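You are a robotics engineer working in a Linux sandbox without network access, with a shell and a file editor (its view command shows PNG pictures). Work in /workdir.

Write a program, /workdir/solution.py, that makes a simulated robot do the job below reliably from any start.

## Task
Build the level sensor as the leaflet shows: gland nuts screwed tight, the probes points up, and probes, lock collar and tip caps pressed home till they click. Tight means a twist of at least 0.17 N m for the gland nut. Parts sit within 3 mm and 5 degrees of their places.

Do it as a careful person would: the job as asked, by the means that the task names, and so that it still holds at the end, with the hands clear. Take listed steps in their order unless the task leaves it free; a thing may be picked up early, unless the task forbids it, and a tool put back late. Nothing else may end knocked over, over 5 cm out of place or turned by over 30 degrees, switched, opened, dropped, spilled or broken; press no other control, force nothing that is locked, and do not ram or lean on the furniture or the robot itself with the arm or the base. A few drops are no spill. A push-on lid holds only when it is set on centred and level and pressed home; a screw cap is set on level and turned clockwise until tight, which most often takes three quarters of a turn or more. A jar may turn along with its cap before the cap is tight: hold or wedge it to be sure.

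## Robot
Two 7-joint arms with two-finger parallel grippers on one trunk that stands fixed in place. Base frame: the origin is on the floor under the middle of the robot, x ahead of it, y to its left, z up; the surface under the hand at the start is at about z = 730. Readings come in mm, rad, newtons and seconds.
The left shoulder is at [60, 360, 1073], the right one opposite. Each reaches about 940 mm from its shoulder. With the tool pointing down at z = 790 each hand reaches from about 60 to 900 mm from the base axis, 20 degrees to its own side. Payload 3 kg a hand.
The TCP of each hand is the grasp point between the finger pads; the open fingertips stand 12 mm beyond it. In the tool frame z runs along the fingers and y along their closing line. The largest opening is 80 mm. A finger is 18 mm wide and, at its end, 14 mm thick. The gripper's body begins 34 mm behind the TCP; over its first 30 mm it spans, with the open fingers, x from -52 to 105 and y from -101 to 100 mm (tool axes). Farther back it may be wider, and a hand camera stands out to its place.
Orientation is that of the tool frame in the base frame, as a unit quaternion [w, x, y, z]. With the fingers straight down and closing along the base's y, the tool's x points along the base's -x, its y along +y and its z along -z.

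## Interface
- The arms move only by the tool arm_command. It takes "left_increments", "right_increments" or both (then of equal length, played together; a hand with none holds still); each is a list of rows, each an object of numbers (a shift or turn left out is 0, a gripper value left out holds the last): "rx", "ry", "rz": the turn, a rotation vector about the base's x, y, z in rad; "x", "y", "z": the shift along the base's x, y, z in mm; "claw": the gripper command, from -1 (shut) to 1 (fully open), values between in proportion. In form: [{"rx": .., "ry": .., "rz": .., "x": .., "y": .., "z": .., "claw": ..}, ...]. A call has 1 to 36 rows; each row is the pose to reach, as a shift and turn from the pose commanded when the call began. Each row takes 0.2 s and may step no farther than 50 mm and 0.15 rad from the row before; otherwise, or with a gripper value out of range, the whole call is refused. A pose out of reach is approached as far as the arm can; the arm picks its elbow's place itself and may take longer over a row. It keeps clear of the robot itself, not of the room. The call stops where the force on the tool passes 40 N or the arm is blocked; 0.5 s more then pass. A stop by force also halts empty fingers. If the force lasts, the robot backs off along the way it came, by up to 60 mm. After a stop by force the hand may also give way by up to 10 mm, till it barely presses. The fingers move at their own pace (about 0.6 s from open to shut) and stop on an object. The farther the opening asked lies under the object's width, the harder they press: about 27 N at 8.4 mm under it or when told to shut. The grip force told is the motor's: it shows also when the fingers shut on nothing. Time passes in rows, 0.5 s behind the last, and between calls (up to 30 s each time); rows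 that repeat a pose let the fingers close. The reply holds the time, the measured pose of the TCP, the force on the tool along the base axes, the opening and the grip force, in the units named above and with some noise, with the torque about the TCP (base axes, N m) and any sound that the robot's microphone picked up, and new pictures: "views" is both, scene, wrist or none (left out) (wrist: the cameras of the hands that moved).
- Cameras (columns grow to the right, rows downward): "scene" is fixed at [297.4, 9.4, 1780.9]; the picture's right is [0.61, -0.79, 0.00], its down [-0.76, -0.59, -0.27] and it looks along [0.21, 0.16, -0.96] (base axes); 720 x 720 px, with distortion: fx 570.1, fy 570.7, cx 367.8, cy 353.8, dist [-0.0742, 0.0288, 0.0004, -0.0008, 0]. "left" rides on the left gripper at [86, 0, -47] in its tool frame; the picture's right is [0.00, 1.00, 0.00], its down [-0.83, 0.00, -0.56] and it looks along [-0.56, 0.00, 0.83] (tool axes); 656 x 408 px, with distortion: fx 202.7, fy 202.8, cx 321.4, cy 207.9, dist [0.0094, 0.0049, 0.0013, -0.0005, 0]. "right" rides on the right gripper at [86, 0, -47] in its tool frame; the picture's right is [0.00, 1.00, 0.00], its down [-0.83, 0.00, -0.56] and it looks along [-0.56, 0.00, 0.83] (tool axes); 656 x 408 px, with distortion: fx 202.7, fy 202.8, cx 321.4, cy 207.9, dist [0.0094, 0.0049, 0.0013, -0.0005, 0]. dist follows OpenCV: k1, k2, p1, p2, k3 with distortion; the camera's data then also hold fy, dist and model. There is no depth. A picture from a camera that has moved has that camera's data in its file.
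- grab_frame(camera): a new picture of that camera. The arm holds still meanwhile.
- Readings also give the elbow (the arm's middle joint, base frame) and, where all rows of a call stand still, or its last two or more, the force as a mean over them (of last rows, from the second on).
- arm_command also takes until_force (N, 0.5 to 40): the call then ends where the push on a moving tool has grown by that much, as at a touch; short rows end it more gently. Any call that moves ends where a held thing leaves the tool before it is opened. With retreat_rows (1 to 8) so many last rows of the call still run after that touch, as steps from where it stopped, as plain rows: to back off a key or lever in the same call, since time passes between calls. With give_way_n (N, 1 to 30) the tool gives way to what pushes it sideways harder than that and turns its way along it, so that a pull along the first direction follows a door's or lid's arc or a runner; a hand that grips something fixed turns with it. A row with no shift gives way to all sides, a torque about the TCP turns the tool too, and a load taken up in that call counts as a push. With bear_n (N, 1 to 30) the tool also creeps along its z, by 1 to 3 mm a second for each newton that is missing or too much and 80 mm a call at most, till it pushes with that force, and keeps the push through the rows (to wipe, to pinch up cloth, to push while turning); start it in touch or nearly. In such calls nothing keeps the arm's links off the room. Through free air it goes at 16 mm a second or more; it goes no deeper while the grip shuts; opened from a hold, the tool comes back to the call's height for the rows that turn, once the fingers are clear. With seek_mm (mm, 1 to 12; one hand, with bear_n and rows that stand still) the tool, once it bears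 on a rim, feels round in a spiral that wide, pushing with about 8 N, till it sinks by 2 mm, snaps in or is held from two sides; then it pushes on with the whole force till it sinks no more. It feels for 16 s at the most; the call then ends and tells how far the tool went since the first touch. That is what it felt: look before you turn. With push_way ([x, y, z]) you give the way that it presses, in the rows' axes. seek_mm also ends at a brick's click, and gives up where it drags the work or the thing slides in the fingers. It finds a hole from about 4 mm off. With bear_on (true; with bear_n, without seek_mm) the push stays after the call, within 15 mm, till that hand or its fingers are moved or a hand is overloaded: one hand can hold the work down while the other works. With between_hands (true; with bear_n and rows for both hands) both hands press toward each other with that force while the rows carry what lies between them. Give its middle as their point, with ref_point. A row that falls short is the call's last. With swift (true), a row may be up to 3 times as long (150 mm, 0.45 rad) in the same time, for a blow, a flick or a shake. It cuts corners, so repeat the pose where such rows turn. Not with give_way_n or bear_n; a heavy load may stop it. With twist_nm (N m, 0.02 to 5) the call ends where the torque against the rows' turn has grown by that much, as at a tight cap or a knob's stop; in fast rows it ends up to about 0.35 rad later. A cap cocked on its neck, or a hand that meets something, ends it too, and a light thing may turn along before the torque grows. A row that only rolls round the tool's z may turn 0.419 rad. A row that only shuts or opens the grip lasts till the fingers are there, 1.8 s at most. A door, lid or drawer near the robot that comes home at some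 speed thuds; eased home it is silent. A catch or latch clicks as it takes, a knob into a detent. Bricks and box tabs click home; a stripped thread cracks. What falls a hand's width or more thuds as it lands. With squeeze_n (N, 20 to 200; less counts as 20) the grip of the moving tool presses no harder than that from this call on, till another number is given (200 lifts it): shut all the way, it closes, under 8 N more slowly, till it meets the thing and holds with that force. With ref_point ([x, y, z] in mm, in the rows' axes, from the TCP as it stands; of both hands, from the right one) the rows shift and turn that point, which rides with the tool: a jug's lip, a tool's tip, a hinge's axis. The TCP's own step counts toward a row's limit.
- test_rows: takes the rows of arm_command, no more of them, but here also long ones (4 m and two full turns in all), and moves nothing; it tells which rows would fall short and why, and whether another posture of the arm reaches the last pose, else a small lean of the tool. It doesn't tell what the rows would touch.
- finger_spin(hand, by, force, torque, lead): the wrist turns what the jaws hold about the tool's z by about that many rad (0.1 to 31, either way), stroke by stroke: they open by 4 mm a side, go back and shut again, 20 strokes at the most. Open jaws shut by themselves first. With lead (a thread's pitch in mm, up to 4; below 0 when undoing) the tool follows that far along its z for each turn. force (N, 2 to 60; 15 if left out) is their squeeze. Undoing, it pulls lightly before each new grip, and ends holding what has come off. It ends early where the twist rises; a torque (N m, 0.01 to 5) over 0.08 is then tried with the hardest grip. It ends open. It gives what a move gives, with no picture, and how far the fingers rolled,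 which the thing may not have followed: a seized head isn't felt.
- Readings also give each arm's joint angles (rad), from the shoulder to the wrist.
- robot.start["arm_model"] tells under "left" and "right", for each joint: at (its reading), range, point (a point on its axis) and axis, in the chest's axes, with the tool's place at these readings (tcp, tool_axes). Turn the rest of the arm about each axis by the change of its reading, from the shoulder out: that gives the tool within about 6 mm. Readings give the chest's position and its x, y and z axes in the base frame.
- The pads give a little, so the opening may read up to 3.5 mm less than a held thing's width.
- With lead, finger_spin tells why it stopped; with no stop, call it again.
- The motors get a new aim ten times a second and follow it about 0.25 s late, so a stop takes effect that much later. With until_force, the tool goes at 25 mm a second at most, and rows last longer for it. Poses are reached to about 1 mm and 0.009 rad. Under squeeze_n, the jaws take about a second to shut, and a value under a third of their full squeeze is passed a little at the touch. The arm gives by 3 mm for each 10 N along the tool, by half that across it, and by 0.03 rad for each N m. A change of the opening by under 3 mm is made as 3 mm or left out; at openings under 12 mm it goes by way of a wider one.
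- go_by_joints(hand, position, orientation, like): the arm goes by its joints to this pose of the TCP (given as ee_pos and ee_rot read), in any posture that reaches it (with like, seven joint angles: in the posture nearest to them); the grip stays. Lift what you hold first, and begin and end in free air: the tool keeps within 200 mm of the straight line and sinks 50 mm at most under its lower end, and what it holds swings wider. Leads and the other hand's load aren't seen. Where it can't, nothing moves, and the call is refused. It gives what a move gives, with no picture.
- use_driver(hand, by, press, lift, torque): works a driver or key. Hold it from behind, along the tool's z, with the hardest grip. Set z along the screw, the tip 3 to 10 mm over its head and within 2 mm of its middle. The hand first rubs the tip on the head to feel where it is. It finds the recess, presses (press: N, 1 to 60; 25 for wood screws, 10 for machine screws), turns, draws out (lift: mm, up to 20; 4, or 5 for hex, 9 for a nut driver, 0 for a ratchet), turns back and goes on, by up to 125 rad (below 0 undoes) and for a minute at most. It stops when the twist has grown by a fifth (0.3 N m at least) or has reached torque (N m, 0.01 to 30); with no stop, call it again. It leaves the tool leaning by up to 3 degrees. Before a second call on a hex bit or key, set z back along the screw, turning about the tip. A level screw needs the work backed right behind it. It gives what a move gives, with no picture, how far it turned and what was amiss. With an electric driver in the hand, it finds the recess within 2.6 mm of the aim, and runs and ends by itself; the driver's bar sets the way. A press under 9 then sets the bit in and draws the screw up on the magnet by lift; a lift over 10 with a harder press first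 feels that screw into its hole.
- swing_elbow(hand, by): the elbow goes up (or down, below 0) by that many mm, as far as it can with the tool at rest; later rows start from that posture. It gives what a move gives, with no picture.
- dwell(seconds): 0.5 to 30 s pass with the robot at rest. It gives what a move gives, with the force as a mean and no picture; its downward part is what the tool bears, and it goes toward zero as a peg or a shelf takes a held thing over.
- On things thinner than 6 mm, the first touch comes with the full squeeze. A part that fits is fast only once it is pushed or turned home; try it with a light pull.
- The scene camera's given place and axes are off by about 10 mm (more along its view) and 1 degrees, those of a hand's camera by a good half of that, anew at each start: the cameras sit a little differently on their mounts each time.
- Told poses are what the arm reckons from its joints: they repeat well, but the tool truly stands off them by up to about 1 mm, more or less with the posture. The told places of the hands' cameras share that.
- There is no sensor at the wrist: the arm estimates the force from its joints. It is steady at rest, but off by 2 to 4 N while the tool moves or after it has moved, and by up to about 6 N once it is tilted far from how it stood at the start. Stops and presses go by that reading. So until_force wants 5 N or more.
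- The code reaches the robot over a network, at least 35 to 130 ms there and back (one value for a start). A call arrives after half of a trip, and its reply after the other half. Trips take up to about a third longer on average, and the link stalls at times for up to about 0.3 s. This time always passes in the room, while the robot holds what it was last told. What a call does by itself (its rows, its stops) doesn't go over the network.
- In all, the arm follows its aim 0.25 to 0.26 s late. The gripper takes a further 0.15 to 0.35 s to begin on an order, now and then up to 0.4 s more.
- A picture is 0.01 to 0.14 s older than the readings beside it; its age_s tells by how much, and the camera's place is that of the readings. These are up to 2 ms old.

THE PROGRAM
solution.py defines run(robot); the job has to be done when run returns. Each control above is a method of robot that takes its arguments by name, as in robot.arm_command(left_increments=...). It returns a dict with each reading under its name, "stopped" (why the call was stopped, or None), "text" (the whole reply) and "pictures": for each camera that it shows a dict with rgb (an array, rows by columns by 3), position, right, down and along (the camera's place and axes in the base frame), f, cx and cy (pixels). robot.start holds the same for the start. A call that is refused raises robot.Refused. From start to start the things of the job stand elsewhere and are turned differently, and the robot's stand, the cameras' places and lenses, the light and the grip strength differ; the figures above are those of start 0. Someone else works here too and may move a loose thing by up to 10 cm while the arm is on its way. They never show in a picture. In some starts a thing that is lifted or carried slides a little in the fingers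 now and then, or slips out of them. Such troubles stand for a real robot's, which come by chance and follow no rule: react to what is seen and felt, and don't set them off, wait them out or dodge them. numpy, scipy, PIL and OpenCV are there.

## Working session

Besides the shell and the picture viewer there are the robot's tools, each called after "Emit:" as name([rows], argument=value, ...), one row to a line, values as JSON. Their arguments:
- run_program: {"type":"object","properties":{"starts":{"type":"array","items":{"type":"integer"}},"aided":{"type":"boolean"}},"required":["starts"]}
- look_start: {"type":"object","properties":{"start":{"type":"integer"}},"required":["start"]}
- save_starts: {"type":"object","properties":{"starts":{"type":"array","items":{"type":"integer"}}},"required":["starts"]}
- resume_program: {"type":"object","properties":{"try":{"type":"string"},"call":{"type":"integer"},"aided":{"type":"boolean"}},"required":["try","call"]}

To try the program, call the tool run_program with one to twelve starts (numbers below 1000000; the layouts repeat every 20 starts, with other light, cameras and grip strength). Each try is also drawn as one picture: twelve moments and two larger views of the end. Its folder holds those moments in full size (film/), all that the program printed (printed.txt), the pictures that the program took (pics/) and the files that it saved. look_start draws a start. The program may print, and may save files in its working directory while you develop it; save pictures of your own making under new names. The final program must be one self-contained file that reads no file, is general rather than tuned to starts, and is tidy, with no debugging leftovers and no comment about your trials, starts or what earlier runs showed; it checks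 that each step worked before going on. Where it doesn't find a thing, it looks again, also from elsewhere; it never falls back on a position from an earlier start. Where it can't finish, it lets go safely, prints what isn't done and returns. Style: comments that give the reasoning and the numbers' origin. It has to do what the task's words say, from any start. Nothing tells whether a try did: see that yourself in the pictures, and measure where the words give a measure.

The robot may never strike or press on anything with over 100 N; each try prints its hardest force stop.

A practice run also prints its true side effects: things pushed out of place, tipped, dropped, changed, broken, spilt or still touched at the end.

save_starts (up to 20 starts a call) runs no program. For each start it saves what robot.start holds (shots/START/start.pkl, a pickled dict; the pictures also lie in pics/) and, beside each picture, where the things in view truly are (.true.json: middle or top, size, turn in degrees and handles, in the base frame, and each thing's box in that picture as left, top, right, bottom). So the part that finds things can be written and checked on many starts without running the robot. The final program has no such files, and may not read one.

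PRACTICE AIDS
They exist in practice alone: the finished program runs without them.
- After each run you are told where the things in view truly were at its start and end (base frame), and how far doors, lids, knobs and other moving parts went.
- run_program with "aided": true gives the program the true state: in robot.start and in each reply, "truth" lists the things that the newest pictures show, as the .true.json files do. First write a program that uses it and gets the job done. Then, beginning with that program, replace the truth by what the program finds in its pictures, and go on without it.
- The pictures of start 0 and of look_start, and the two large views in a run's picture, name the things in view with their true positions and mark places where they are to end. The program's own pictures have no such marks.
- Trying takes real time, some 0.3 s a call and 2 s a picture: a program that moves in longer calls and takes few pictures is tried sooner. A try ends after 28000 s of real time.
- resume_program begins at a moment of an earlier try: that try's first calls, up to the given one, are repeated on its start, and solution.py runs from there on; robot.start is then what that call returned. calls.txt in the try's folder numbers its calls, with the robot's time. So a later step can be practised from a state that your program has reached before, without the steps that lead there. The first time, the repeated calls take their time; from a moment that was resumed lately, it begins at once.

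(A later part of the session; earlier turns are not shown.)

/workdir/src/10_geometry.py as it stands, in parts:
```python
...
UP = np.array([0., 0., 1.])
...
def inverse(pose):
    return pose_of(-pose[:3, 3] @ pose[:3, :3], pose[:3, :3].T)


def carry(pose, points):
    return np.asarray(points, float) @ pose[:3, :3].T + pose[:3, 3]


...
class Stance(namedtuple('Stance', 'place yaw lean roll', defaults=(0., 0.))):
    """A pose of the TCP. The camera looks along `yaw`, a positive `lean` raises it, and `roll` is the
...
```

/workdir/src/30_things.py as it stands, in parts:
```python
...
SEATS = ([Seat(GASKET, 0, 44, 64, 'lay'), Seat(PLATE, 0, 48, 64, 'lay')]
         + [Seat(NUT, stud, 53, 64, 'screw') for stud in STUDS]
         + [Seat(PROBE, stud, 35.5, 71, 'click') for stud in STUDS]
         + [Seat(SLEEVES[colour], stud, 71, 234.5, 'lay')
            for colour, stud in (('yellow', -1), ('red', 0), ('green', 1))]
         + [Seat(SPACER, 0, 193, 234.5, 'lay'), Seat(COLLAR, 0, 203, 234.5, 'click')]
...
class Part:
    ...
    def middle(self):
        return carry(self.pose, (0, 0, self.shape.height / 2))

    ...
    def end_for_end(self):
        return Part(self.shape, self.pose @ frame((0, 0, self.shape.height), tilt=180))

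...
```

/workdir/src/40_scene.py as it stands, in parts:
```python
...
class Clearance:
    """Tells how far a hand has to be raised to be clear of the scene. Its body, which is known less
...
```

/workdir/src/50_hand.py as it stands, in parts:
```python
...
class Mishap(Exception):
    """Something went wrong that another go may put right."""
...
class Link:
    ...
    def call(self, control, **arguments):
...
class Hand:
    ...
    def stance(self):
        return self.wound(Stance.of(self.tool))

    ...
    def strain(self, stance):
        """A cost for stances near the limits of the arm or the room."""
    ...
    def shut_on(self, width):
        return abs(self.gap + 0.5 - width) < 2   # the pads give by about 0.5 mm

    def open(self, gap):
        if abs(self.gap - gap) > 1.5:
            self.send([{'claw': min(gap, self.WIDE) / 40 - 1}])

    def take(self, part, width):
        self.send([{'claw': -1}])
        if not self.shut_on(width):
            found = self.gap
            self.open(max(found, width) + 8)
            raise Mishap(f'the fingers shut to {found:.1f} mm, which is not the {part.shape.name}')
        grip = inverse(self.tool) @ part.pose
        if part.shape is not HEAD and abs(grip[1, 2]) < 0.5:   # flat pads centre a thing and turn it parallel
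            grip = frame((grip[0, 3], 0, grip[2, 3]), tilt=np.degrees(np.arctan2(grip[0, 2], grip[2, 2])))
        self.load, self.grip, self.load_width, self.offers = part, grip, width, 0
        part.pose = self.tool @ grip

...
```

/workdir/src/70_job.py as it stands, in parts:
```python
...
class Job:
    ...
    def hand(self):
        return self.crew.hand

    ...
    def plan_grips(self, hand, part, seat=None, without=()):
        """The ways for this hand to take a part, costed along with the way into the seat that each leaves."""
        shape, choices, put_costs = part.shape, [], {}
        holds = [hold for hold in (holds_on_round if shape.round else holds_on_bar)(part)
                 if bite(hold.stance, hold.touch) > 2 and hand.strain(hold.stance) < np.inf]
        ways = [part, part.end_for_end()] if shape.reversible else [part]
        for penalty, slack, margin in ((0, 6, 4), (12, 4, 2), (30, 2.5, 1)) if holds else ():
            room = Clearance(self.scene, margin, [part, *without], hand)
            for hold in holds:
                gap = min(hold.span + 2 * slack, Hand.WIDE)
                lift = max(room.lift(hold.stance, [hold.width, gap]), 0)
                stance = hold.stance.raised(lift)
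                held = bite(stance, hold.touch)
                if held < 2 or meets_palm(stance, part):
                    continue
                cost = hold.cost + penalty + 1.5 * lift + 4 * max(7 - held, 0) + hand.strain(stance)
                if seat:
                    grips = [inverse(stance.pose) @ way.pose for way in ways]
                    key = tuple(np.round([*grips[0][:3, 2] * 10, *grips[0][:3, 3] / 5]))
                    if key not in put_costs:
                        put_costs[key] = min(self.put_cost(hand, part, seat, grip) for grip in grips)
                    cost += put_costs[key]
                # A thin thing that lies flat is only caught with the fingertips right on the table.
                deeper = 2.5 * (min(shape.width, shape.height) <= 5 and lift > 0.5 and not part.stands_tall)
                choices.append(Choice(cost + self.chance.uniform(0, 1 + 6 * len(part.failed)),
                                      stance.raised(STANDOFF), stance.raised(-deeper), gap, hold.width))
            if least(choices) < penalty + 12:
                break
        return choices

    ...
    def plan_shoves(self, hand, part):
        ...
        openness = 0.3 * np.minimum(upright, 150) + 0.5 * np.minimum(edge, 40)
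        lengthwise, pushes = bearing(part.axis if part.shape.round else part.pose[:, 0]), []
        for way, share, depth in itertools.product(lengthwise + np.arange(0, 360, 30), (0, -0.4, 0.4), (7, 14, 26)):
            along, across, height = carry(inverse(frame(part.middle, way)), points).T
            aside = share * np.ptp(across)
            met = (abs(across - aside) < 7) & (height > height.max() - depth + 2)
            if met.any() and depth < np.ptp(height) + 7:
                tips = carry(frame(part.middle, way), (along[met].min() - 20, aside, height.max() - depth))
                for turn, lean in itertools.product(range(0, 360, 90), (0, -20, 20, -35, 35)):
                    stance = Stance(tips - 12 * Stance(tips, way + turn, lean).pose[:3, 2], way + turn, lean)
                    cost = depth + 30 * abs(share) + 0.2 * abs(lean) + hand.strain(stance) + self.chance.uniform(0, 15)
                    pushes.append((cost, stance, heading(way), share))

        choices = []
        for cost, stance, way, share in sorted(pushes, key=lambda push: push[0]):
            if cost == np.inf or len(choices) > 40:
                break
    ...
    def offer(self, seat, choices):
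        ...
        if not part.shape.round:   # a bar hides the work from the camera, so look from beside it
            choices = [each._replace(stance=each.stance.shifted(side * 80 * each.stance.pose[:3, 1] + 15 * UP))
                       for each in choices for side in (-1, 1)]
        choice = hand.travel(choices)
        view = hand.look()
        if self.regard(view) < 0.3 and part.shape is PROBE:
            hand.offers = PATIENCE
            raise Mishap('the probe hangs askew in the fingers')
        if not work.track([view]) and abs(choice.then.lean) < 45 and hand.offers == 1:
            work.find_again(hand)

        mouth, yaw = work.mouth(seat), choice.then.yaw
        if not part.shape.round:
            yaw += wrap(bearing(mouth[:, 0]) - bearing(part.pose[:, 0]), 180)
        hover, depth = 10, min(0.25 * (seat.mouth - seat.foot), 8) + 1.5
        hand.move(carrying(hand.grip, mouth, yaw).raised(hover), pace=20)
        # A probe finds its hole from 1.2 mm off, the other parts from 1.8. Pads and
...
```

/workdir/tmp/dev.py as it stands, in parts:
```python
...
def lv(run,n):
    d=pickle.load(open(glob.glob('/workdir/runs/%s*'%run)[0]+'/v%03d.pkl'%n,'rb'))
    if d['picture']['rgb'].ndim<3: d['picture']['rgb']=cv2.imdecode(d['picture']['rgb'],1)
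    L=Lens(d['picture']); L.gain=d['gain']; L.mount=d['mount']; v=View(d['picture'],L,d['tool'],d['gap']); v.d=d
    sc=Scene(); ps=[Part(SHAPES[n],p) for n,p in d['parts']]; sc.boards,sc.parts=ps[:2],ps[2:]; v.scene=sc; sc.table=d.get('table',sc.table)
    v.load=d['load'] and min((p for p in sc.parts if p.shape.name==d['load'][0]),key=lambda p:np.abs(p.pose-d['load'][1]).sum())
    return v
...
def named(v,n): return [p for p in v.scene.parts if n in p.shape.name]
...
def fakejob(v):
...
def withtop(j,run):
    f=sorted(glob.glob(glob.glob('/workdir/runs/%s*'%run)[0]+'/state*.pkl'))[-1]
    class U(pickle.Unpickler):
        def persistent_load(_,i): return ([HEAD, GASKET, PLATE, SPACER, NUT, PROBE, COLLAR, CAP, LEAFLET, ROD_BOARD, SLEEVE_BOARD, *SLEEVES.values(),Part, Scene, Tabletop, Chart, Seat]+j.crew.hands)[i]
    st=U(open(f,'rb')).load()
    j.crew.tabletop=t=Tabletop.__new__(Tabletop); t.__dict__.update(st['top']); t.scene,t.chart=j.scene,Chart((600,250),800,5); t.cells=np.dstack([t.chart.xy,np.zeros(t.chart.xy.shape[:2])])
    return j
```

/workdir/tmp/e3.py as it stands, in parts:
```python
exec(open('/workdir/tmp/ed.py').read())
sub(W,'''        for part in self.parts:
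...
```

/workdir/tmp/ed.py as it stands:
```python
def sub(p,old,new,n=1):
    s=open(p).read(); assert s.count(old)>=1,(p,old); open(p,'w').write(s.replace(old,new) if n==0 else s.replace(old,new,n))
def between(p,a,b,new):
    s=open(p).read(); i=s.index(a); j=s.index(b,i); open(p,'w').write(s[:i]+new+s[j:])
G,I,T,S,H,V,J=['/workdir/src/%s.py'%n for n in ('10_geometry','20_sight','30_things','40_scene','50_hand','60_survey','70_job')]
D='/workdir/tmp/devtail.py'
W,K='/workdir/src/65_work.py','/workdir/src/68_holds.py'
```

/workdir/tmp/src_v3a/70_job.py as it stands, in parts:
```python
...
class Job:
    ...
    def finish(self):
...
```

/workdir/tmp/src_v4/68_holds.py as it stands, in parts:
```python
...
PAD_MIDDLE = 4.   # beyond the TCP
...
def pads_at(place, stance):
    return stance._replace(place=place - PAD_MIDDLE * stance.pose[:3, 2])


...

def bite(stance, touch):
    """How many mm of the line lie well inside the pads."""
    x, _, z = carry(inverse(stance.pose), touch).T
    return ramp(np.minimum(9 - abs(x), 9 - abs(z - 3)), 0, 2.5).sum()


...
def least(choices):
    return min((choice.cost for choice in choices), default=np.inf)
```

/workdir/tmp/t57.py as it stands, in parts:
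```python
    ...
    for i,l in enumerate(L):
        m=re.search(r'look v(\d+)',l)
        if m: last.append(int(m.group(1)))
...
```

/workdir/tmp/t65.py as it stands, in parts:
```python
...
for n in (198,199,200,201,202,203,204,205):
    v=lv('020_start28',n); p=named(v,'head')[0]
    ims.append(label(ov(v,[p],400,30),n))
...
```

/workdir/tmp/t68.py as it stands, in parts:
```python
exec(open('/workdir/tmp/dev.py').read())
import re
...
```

View /workdir/tmp/a.png

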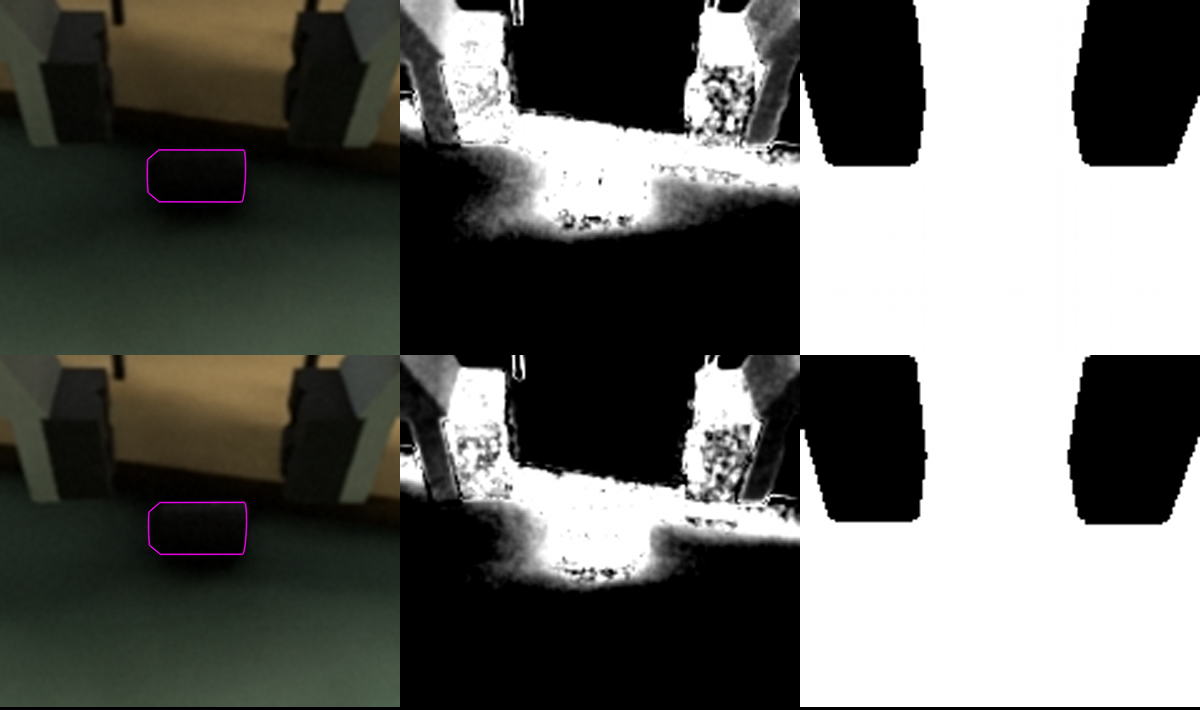

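```bash
cd /workdir && cat > tmp/e4.py <<'E'
exec(open('/workdir/tmp/ed.py').read())
between(H,"    def open(self, gap):","        grip = inverse(self.tool) @ part.pose",'''    def claw(self, gap):
        """Drive the fingers; tells whether they were left to finish. A stop by force halts them."""
        return not self.link.call('arm_command', **{self.side + '_increments': [{'claw': float(gap / 40 - 1)}]})

    def open(self, gap):
        gap = min(gap, self.WIDE)
        if abs(self.gap - gap) > 1.5 and not any(self.claw(gap) for _ in range(3)):
            raise Mishap(f'the {self.side} fingers are blocked')

    def take(self, part, width):
        if not (self.claw(0) and self.shut_on(width)):
            self.open(max(self.gap, width) + 8)
            raise Mishap(f'the fingers did not shut on the {part.shape.name}')
''')
sub(J,"abs(choice.then.lean) < 45 and hand.offers == 1:","abs(choice.then.lean) < 25 and hand.offers == 1:")
between(J,"        holds = [hold for hold in (holds_on_round","                gap = min(hold.span",'''        grid = list((holds_on_round if shape.round else holds_on_bar)(part))
        ways = [part, part.end_for_end()] if shape.reversible else [part]
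        for penalty, slack, margin, extra in ((0, 6, 4, 0), (12, 4, 2, 0), (30, 2.5, 1, 0), (45, 2.5, 1, 4000)):
            room = Clearance(self.scene, margin, [part, *without], hand)
            for hold in holds_near(grid, extra, shape, self.chance) or grid:
                if hand.strain(hold.stance) == np.inf or bite(hold.stance, hold.touch) < 2:
                    continue
''')
sub(J,"            if least(choices) < penalty + 12:","            if least(choices) < (penalty + 12 if margin > 1 else np.inf):")
sub(K,'''def bite(stance, touch):''','''def holds_near(holds, count, shape, chance):
    """Holds that lie between the regular ones, for the tightest places. Only a small part may be met askew."""
    near = []
    for hold in itertools.islice(itertools.cycle(holds), count):
        pads, angles = carry(hold.stance.pose, UP * PAD_MIDDLE), chance.normal(0, (7 * shape.small, 5, 2 * shape.round))
        near.append(hold._replace(stance=pads_at(pads, Stance(pads, *angles + hold.stance[1:])),
                                  span=hold.span + 18 * abs(np.radians(angles[0]))))
    return near


def bite(stance, touch):''')
sub(J,"(0, -20, 20, -35, 35)):","(0, -20, 20, -35, 35, 55)):")
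E
python tmp/e4.py; cat > tmp/t69.py <<'E'
exec(open('/workdir/tmp/dev.py').read())
for run,n,k in (('020_start28',182,0),('020_start32',None,0)):
    if n is None:
        import re
        L=open('runs/020_start32/log.txt').read(); n=int(re.findall(r'look v(\d+)',L[:L.index('make_room tip cap')])[-1])
    v=lv(run,n); j=withtop(fakejob(v),run); p=min(named(v,'cap'),key=lambda p:p.middle[2]); seat=SEATS[-1]
    for i in range(3):
        t=time.time(); c=sorted(j.plan_grips(j.crew.right,p,seat),key=lambda c:c.cost); print(run,p.middle,len(c),'%.1fs'%(time.time()-t))
        for x in c[:3]: print('   %.0f'%x.cost,x.then.place,np.array(x.then[1:]),x.gap,x.width)
    t=time.time(); c=j.plan_grips(j.crew.left,p,seat); print(len(c),time.time()-t)
E
python tmp/t69.py; awk 'length>120' src/*.py
```

```text
020_start28 [805.67 -51.09 735.8 ] 7 1.1s
   259 [804.87 -51.25 744.46] [191.63  11.69   0.15] 29.628390263506876 22.0
   260 [804.9  -51.3  744.44] [196.16  11.39   0.19] 31.052133282551786 22.0
   261 [802.33 -51.36 743.72] [190.53   5.1   -0.44] 29.285078506372155 22.0
020_start28 [805.67 -51.09 735.8 ] 3 1.1s
   236 [810.93 -50.61 747.17] [181.64  10.43   2.33] 27.50751348293968 22.0
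   303 [810.8  -50.83 748.  ] [172.1   12.14  -2.87] 30.505195938902073 22.0
   310 [807.21 -51.28 747.38] [188.    21.81  -2.36] 28.48841761614239 22.0
020_start28 [805.67 -51.09 735.8 ] 5 1.0s
   251 [810.99 -50.6  746.23] [180.42   9.6    2.21] 27.8933795964857 22.0
   261 [810.57 -50.77 746.11] [190.38  15.61   2.61] 29.23528040941452 22.0
   281 [802.33 -51.53 745.42] [196.13   5.71  -2.28] 31.042791195191842 22.0
0 0.7674109935760498
020_start32 [644.76 -75.24 735.8 ] 2 3.0s
   312 [646.78 -75.06 749.03] [370.4   30.45   3.19] 31.833230706485505 22.0
   322 [644.18 -76.32 750.76] [370.18  32.19   2.61] 31.9021615528272 22.0
020_start32 [644.76 -75.24 735.8 ] 1 2.9s
   299 [649.29 -73.8  746.95] [366.43  27.33   1.22] 33.080309369580334 22.0
020_start32 [644.76 -75.24 735.8 ] 0 3.0s
0 2.0477521419525146
```

```bash
cd /workdir && ls && wc -l src/*.py && awk 'length>120' src/*.py
```

```text
pics
runs
shots
solution.py
src
start0
tmp
     9 src/00_head.py
   124 src/10_geometry.py
   247 src/20_sight.py
   155 src/30_things.py
   324 src/40_scene.py
   305 src/50_hand.py
   242 src/60_survey.py
    96 src/65_work.py
    91 src/68_holds.py
   514 src/70_job.py
  2107 total
```

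```bash
cd /workdir && cat src/65_work.py
```

```text
# ---------------------------------------------------------------------------
# The work: the head and all that is threaded onto it.
# ---------------------------------------------------------------------------

class Work:
    def __init__(self, link, scene, head):
        self.link, self.scene, self.head = link, scene, head
        self.built = {}      # seat: part, whether it is home or not
        self.fast = set()    # the seats where the twist has risen or a click has been heard
        self.done = set()
        self.doubted = []    # the click fits to press again, because one of them was heard to come loose
        self.pops = 0        # as many as have been accounted for

    @property
    def parts(self):
        return [self.head, *self.built.values()]

    @property
    def clicked(self):
        return [seat for seat in SEATS if seat.fastening == 'click' and seat in self.fast]

    @property
    def loose(self):
        return self.link.snaps - self.link.pops < len(self.clicked)

    def next_seat(self):
        if not self.loose:
            self.doubted = []
        elif self.link.pops > self.pops:   # the newest is the likeliest; a cap passes the push on to its probe
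            capped = [seat.stud for seat in self.clicked if seat.shape is CAP]
            self.doubted = [seat for seat in self.clicked[::-1] if not (seat.shape is PROBE and seat.stud in capped)]
        self.pops = self.link.pops
        return next(iter(self.doubted + [seat for seat in SEATS if seat not in self.done]), None)

    def move(self, pose):
        change = pose @ inverse(self.head.pose)
        for part in self.built.values():
            part.pose = change @ part.pose
        self.head.pose = pose

    def track(self, views):
        """Tell whether the head is about where it was. One view is enough for that, but it takes two to measure it."""
        fit = self.scene.fit(self.head, views, (3, 3, 0, 0, 0, 2))
        if fit.score > SEEN and len(views) > 1:
            self.move(fit.part.pose)
        return fit.score > SEEN * (1 if len(views) > 1 else 0.6)

    def find_again(self, hand):
        """Look for the head after someone has moved it, from so high up that no probe can be met."""
        scene, middle = self.scene, self.head.middle
        views = hand.look_round(middle, 4, 260, self.parts, best_slant=25)
        spots = scene.spots(HEAD, middle, 160, views, 2, self.parts)
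        fits = [scene.best(guesses, views, self.parts) for guesses in spots]
        found, score = max(fits, key=lambda fit: fit.score, default=(None, 0))
        if score > 0.25:   # the plate hides much of it
            yaw = bearing(self.head.pose[:, 0])
            self.move(frame((*found.foot[:2], TABLE), yaw + wrap(bearing(found.pose[:, 0]) - yaw, 180)))
        raise Mishap('the sensor head was not where it had been')

    def mouth(self, seat):
        """The pose of a part as its foot meets the work."""
        return self.head.pose @ frame((seat.stud * PITCH, 0, seat.mouth))

    def home(self, seat):
        return self.head.pose @ frame((seat.stud * PITCH, 0, seat.foot))

    def is_in(self, part, seat):
        """Whether a part has gone a good way into its seat."""
        return (apart(part.foot, self.mouth(seat)[:3, 3]) < 5 and tilt_of(part.pose) < 12
                and -4 < part.foot[2] - TABLE - seat.foot < 0.75 * (seat.mouth - seat.foot))

    def is_home(self, part, seat):
        fast = seat.fastening == 'lay' or seat in self.fast and seat not in self.doubted
        return fast and part.foot[2] - TABLE - seat.foot < 2.5 and tilt_of(part.pose) < 4

    def found_in(self, seat, views):
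        """The part that the pictures show in a seat, home or not."""
        scene, mouth, expected = self.scene, self.mouth(seat), self.built.pop(seat, None)
        spare = [part for part in scene.astray + scene.parts if part.shape is seat.shape and part not in self.parts]
        part = expected or min(spare, key=lambda part: apart(part.foot, mouth[:3, 3]))
        if part is not expected and part in scene.parts and apart(part.foot, mouth[:3, 3]) > 20:
            return None
        guesses = [Part(seat.shape, frame(UP * (z - seat.mouth)) @ mouth)
                   for z in spread(seat.foot, (seat.foot + 3 * seat.mouth) / 4, 8)[:5]]
        masks = scene.masks(guesses[0], views, [part])
        fits = [scene.fit(guess, views, (1, 1, 2, 1, 1, 1), masks, reaches=(4, 3, 2, 2)) for guess in guesses]
        fit = max(fits, key=lambda fit: fit.score + 0.08 * (fit is fits[0]))
        if fit.score > 0.7 * SEEN and self.is_in(fit.part, seat):
            scene.regain(part, fit.part.pose)
            self.built[seat] = part
            return part
        if expected in scene.parts:
            scene.lose(expected)
        return None
```

```bash
cd /workdir && cat src/68_holds.py
```

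```text
# ---------------------------------------------------------------------------
# Ways to hold a part.
# ---------------------------------------------------------------------------

# `width` is what the pads shut on, `span` what they have to get round, and `touch`
# a line of points, 1 mm apart, along which they meet the part.
Hold = namedtuple('Hold', 'cost stance width span touch')

PAD_MIDDLE = 4.   # beyond the TCP


def line(start, end):
    return np.linspace(start, end, int(np.linalg.norm(np.subtract(end, start))) + 1)


def pads_at(place, stance):
    return stance._replace(place=place - PAD_MIDDLE * stance.pose[:3, 2])


def holds_on_bar(part):
    shape, level = part.shape, frame(yaw=bearing(part.pose[:, 0]))
    height = min(shape.hold, shape.height)
    touch = carry(part.pose, line((-shape.length / 2, 0, height), (shape.length / 2, 0, height)))
    slides = [0, -8, 8] + [share * shape.length for share in (-0.4, -0.32, -0.25, 0.25, 0.32, 0.4) if shape is not HEAD]
    for turn, lean, slide in itertools.product((0, 180), (0, -15, 15, -30, 30), slides):
        stance = Stance.of((part.pose if tilt_of(part.pose) > 4 else level) @ frame(yaw=turn, tilt=lean) @ FINGERS_DOWN)
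        if abs(stance.roll) < 55:   # fingers that slant need more room to come straight down
            yield Hold(abs(slide) + abs(lean), pads_at(carry(part.pose, (slide, 0, shape.hold)), stance), shape.width,
                       shape.width + 24 * np.tan(np.radians(abs(stance.roll))), touch)


def holds_on_round(part):
    shape, yaw = part.shape, bearing(part.axis)
    touch = carry(part.pose, line((0, 0, 0), UP * shape.waist))
    leans = (0, -12, 12, -20, 24, -30, 36, 48, 62, 76)
    if not 8 < tilt_of(part.pose) < 172:
        ways = [(0, each, 0, 0) for each in range(0, 360, 10)]
    elif shape.small:   # the pads straighten one that they meet askew
        ways = [(1.5 * abs(slide) + abs(skew), yaw + turn + skew, slide, skew) for turn, slide, skew
                in itertools.product((0, 180), (0, -3, 3, -6, 6), (0, -14, 14, -27, 27))]
    else:
        ways = [(0.1 * abs(slide), yaw + turn, slide, 0) for turn in (0, 180)
                for slide in spread(-shape.height / 2, shape.height / 2, 12)]
    for (cost, each, slide, skew), lean in itertools.product(ways, leans):
        stance = Stance(part.middle, each, lean)
        slide -= (shape.hold - shape.height / 2) * (part.axis @ stance.pose[:3, 2])
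        yield Hold(cost + 0.4 * abs(lean), pads_at(part.middle + part.axis * slide, stance), shape.width,
                   shape.width + 0.8 * shape.height * np.sin(np.radians(abs(skew))), touch)

    if shape.small and abs(tilt_of(part.pose) - 90) < 15:   # by its ends, to get it away from what it lies against
        touch = line(part.middle - UP * shape.width / 3, part.middle + UP * shape.width / 3)
        for turn, lean, slide in itertools.product((90, 270), leans[:7], (0, -3, 3, -6, 6)):
            stance = pads_at(part.middle + heading(yaw + turn) * slide, Stance(part.middle, yaw + turn, lean))
            yield Hold(60 + abs(slide) + 0.4 * abs(lean), stance, shape.height, shape.height, touch)


def holds_near(holds, count, shape, chance):
    """Holds that lie between the regular ones, for the tightest places. Only a small part may be met askew."""
    near = []
    for hold in itertools.islice(itertools.cycle(holds), count):
        pads, angles = carry(hold.stance.pose, UP * PAD_MIDDLE), chance.normal(0, (7 * shape.small, 5, 2 * shape.round))
        near.append(hold._replace(stance=pads_at(pads, Stance(pads, *angles + hold.stance[1:])),
                                  span=hold.span + 18 * abs(np.radians(angles[0]))))
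    return near


def bite(stance, touch):
    """How many mm of the line lie well inside the pads."""
    x, _, z = carry(inverse(stance.pose), touch).T
    return ramp(np.minimum(9 - abs(x), 9 - abs(z - 3)), 0, 2.5).sum()


def meets_palm(stance, part):
    x, _, z = carry(inverse(stance.pose) @ part.pose, part.shape.skin).T
    return ((-57 < x) & (x < 110) & (z < -30)).any()


def upright_lean(grip):
    return np.degrees(np.arctan2(grip[0, 2], -grip[2, 2]))


def carrying(grip, pose, yaw):
    """The stance that holds a part with this grip upright at the place of `pose`."""
    stance = Stance(np.zeros(3), yaw, upright_lean(grip))
    return stance.shifted(pose[:3, 3] - stance.pose[:3, :3] @ grip[:3, 3])


def least(choices):
    return min((choice.cost for choice in choices), default=np.inf)
```

```bash
cd /workdir && sed -n 1,270p src/70_job.py
```

```text
# ---------------------------------------------------------------------------
# The job.
# ---------------------------------------------------------------------------

STANDOFF = 22.   # over a grip, for the last look
HOVER = 2.5      # over the mouth of a hole, between tries
PATIENCE = 20    # goes at one step; turning a part over takes some of them


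def next_try(misses, reach, doubt):
    """The offset that is likeliest to be within `reach` of a hole which is expected
    within `doubt` of zero, now that these offsets have missed it."""
    chart = Chart((0, 0), 8, 0.25)
    odds = (1 + ((chart.xy / doubt) ** 2).sum(2) / 4) ** -3.5
    for miss in misses:
        odds *= ramp(np.linalg.norm(chart.xy - miss, axis=2), 0.6 * reach, 1.1 * reach) + 0.05
    return chart.peaks(lambda _: cv2.GaussianBlur(odds, (0, 0), reach / 2 / chart.step), [0], 1)[0][1]


class Job:
    def __init__(self, robot):
        self.crew = Crew(robot)
        self.link, self.scene = self.crew.link, self.crew.scene
        self.work = None
        self.rooms = []     # the clearances round the work, with a tight and a wide margin
        self.fresh = None   # pictures of the work, while nothing has touched it since
        self.goes = 0
        self.snaps = 0      # how many clicks had been heard when this go began
        self.chance = np.random.default_rng(0)

    @property
    def hand(self):
        return self.crew.hand

    def persist(self, step, *arguments):
        """Have goes at a step till it tells that it is done."""
        self.goes = 0
        while self.goes < PATIENCE:
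            try:
                if step(*arguments):
                    return True
                self.goes += 1
            except Mishap as mishap:
                print(f'Trying again: {mishap}.')
                self.goes, self.fresh = self.goes + mishap.weight, None
        return False

    def take_stock(self):
        self.work = Work(self.link, self.scene, self.crew.survey())
        return True

    def tidy_up(self, shape):
        """Put down what is not needed now, and look for what has just gone astray: it may lie in the way."""
        if self.hand.load and self.hand.load.shape is not shape:
            self.set_down()
        for part in self.scene.astray[:]:
            if not part.sought and not self.hand.load:
                self.fresh = None
                self.crew.search(part, everywhere=False)

    def spare(self, shape):
        """The part of this shape to take next: the nearest to the work of those that have given the least trouble."""
        return min((part for part in self.scene.parts if part.shape is shape and part not in self.work.built.values()),
                   key=lambda part: (len(part.failed), apart(part.middle, self.work.head.foot)), default=None)

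    def locate(self, shape):
        """A spare part, freshly measured."""
        for part in self.scene.astray:
            if part.shape is shape:
                if self.crew.search(part, everywhere=True):
                    return part
                raise NotFound(f'a {shape.name} is nowhere to be seen')
        part = self.spare(shape)
        if part is not self.crew.measured and not self.crew.examine(part):
            raise Mishap(f'the {shape.name} is not where it was')
        return part

    def inspect(self):
        """Pictures of the work by the camera of the hand that is going to work on it."""
        if not self.fresh or self.fresh[0].lens is not self.hand.lens:
            work, self.fresh = self.work, None
            top = max(solid[:, 2].max() for part in work.parts for solid in part.solids)
            views = self.hand.look_round(np.array([*work.head.foot[:2], top - 15]), 2, 70, work.parts)
            if not work.track(views):
                work.find_again(self.hand)
            self.fresh = views
        return self.fresh

    # -- Picking up ----------------------------------------------------------

    def plan_grips(self, hand, part, seat=None, without=()):
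        """The ways for this hand to take a part, costed along with the way into the seat that each leaves."""
        shape, choices, put_costs = part.shape, [], {}
        grid = list((holds_on_round if shape.round else holds_on_bar)(part))
        ways = [part, part.end_for_end()] if shape.reversible else [part]
        for penalty, slack, margin, extra in ((0, 6, 4, 0), (12, 4, 2, 0), (30, 2.5, 1, 0), (45, 2.5, 1, 4000)):
            room = Clearance(self.scene, margin, [part, *without], hand)
            for hold in holds_near(grid, extra, shape, self.chance) or grid:
                if hand.strain(hold.stance) == np.inf or bite(hold.stance, hold.touch) < 2:
                    continue
                gap = min(hold.span + 2 * slack, Hand.WIDE)
                lift = max(room.lift(hold.stance, [hold.width, gap]), 0)
                stance = hold.stance.raised(lift)
                held = bite(stance, hold.touch)
                if held < 2 or meets_palm(stance, part):
                    continue
                cost = hold.cost + penalty + 1.5 * lift + 4 * max(7 - held, 0) + hand.strain(stance)
                if seat:
                    grips = [inverse(stance.pose) @ way.pose for way in ways]
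                    key = tuple(np.round([*grips[0][:3, 2] * 10, *grips[0][:3, 3] / 5]))
                    if key not in put_costs:
                        put_costs[key] = min(self.put_cost(hand, part, seat, grip) for grip in grips)
                    cost += put_costs[key]
                # A thin thing that lies flat is only caught with the fingertips right on the table.
                deeper = 2.5 * (min(shape.width, shape.height) <= 5 and lift > 0.5 and not part.stands_tall)
                choices.append(Choice(cost + self.chance.uniform(0, 1 + 6 * len(part.failed)),
                                      stance.raised(STANDOFF), stance.raised(-deeper), gap, hold.width))
            if least(choices) < (penalty + 12 if margin > 1 else np.inf):
                break
        return choices

    def put_cost(self, hand, part, seat, grip):
        """What it takes to get a part from this grip into its seat, at worst by way of the table."""
        lean = upright_lean(grip)
        detour = 80 + 20 * part.detours + abs(lean - np.clip(lean, -20, 50))
        return min(least(self.plan_puts(hand, seat, grip, step=30)), detour)

    def fetch(self, part, seat=None):
        """Pick a part up with the hand that has the best way to it; if neither has one, make room."""
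        nearer = self.crew.hand_for(part.middle)
        self.rooms = [Clearance(self.scene, margin, [part]) for margin in (1.5, 4)]
        plans, costs = {}, {}
        for hand in sorted(self.crew.hands, key=lambda hand: hand is not nearer):
            handicap = 30 * part.failed.count(hand) + 40 * (hand is not nearer)
            if handicap < min(costs.values(), default=np.inf):
                plans[hand] = self.plan_grips(hand, part, seat)
                costs[hand] = least(plans[hand]) + handicap
        hand = self.crew.turn_to(min(costs, key=costs.get))
        try:
            if not plans[hand] or len(part.failed) % 5 == 4 and not part.stands_tall:
                self.make_room(part, seat)
            if seat:
                self.inspect()
            self.pick(part, plans[hand])
        except Mishap:
            part.failed.append(hand)
            raise
        if seat and part.shape.reversible:
            hand.regrip(min((part.pose, part.end_for_end().pose),
                            key=lambda pose: self.put_cost(hand, part, seat, inverse(hand.tool) @ pose)))

    def pick(self, part, choices):
        hand, self.crew.measured = self.hand, None
        choice = hand.travel(choices)
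        fit = self.scene.fit(part, [hand.look()], (1, 1, 0, 0, 0, 0), reaches=(4, 3, 2))
        if fit.score > 0.25:
            choice = choice._replace(stance=choice.stance.shifted(fit.part.foot - part.foot))
            part.pose = fit.part.pose
        elif not part.failed:   # if it is found there again, it is only the hand's shadow that hides it
            raise Mishap(f'the {part.shape.name} is no longer where it was')
        hand.settle(lambda: choice.stance.place - hand.stance.place)
        hand.lower(choice.stance.place[2] - choice.then.place[2], force=8)
        if hand.stance.place[2] > choice.stance.place[2] - STANDOFF + 3:
            hand.rise(STANDOFF)
            raise Mishap(f'the fingers met something on their way down to the {part.shape.name}')
        hand.take(part, choice.width)

    def make_room(self, part, seat):
        """Take away the spare part that keeps the hand from this one. If there is none, push this one."""
        others = [other for other in self.scene.parts if other not in (part, *self.work.parts)
                  and other.shape not in (LEAFLET, PROBE) and apart(other.middle, part.middle) < 160]

        def cost_without(gone):
            return min(least(self.plan_grips(self.hand, part, seat, gone)), 1e3)

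        if others and cost_without(others) < cost_without([]) - 20:
            other = min(others, key=lambda other: cost_without([other]) + apart(other.middle, part.middle) / 2
                        - other.shape.height / 4 + 1e3 * len(other.failed))
            if self.crew.examine(other):
                other.failed.append(self.hand)
                self.pick(other, self.plan_grips(self.hand, other))
        elif not part.stands_tall and part not in self.work.built.values():
            self.shove(part)
        raise Mishap(f'the {part.shape.name} was hard to get at')

    def plan_shoves(self, hand, part):
        """The ways to push a part toward the open with the shut fingers; best near its top, so that one
        on its edge falls flat. A long one may also be pushed round by one of its ends."""
        points, things = carry(part.pose, part.shape.skin), self.scene.relief(0.5, [part])
        tabletop, room = self.crew.tabletop, Clearance(self.scene, 2, [part], hand)
        edge, upright = tabletop.room([part])
        openness = 0.3 * np.minimum(upright, 150) + 0.5 * np.minimum(edge, 40)
        lengthwise, pushes = bearing(part.axis if part.shape.round else part.pose[:, 0]), []
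        for way, share, depth in itertools.product(lengthwise + np.arange(0, 360, 30), (0, -0.4, 0.4), (7, 14, 26)):
            along, across, height = carry(inverse(frame(part.middle, way)), points).T
            aside = share * np.ptp(across)
            met = (abs(across - aside) < 7) & (height > height.max() - depth + 2)
            if met.any() and depth < np.ptp(height) + 7:
                tips = carry(frame(part.middle, way), (along[met].min() - 20, aside, height.max() - depth))
                for turn, lean in itertools.product(range(0, 360, 90), (0, -20, 20, -35, 35, 55)):
                    stance = Stance(tips - 12 * Stance(tips, way + turn, lean).pose[:3, 2], way + turn, lean)
                    cost = depth + 30 * abs(share) + 0.2 * abs(lean) + hand.strain(stance) + self.chance.uniform(0, 15)
                    pushes.append((cost, stance, heading(way), share))

        choices = []
        for cost, stance, way, share in sorted(pushes, key=lambda push: push[0]):
            if cost == np.inf or len(choices) > 40:
                break
            # The fingertips have to stay under the part's top. They reach it after some 8 mm.
            spare = points[:, 2].max() - 2.5 - carry(stance.pose, finger_points(0))[:, 2].min()
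            lift = 0
            for length in range(0, 60 if share else 130, 8):
                lift, moved = max(lift, room.lift(stance.shifted(length * way), [0])), max(length - 8, 0) * way
                blocked = (things.at(points + moved) > points[:, 2] + 3).mean() * (1 - 2 * abs(share))
                if lift > spare or blocked > 0.1 or not self.scene.on_table(part.middle + moved + 40 * way):
                    break
                if length >= 32 and length % 16 == 0:
                    end = stance.raised(lift).shifted(length * way)
                    gain = openness.flat[np.argmin(tabletop.distance(part.middle + moved))] + 0.3 * min(length, 60)
                    choices.append(Choice(cost + hand.strain(end) + 300 * blocked - gain,
                                          stance.raised(lift + STANDOFF), end, gap=1))
        return choices

    def shove(self, part):
        plans = {hand: self.plan_shoves(hand, part) for hand in self.crew.hands}
        hand = self.crew.turn_to(min(plans, key=lambda hand: least(plans[hand]) + 30 * part.failed.count(hand)))
        choice, self.crew.measured = hand.travel(plans[hand]), None
        if not hand.lower(STANDOFF, force=8):
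            way = choice.then.place - choice.stance.place + UP * STANDOFF
            hand.send([dict(zip('xyz', way * share)) for share in spread(0, 1, 0.04)[1:]], until_force=10)
        hand.rise(part.shape.width + STANDOFF)
        self.scene.lose(part)

    def regard(self, view):
        """Measure how the load sits in the fingers. One picture tells its distance poorly, so the
        least telling story wins: it is as it was taken, it slid down, or it went any way. Returns its score."""
        hand, part, shape = self.hand, self.hand.load, self.hand.load.shape
        pivot, masks = frame(hand.stance.place, hand.stance.yaw), [view.clear_of()]
        flat = 0 if shape.round else 1
        turn = 0 if shape.small else 0.2 if shape is PROBE else 200 / shape.size   # a small part's lean hardly shows
        steady = self.scene.fit(part, [view], (0.7, 0.5, 0, flat, turn, flat), masks, pivot, (3, 2, 2))
        stories = [(steady.score - 0.05 * shape.small * apart(steady.part.foot, part.foot) ** 2, steady)]
        any_way = 0.08 if hand.offers > 1 or abs(hand.stance.lean) > 45 and not shape.round else 0.3
        for penalty, xs in ((0.06, [0]), (any_way, [-4, 4])) if shape is not PROBE else ():   # its slide is felt
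            turns = 3 * turn * (len(xs) > 1 or not shape.round)
            for x, z, angle in itertools.product(xs, (3, -2, -7), {-turns, 0, turns}):
                guess = Part(shape, pivot @ nudge(np.array([x, 0, z, 0, angle, 0])) @ inverse(pivot) @ part.pose)
                fit = self.scene.fit(guess, [view], (abs(x), 0.5, 4, flat, turns, flat), masks, pivot, (7, 4, 3, 2, 2))
                stories.append((fit.score - penalty, fit))
        fit = max(stories, key=lambda story: story[0])[1]
        hand.regrip(fit.part.pose)
        return fit.score

    # -- Putting down --------------------------------------------------------

    def plan_puts(self, hand, seat, grip, step=15):
        """The stances from which a part in this grip can go into its seat."""
        shape, mouth, lean = seat.shape, self.work.mouth(seat), upright_lean(grip)
        lopsided = not shape.round and abs(grip[0, 3]) > 16   # the plate would droop
        if abs(grip[1, 2]) > 0.5 or lopsided or abs(lean) > (115 if shape.height > 20 else 38):
            return []
        yaws = bearing(mouth[:, 0]) + np.arange(0, 360, step if shape.round else 180)
        gaps = [shape.width, shape.width + 9]
        may_fall = 0 if seat.fastening != 'lay' else 30 if shape.round else 6
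        choices = []
        for stance in (carrying(grip, mouth, yaw) for yaw in yaws):
            home = stance.raised(seat.foot - seat.mouth)
            cost = hand.strain(stance.raised(25)) + hand.strain(home) + 0.1 * abs(lean) + 15 * (lean < -45)
            if cost < np.inf and self.rooms[0].lift(home, gaps) <= may_fall:
                cramped = self.rooms[1].lift(home, gaps) > may_fall
```

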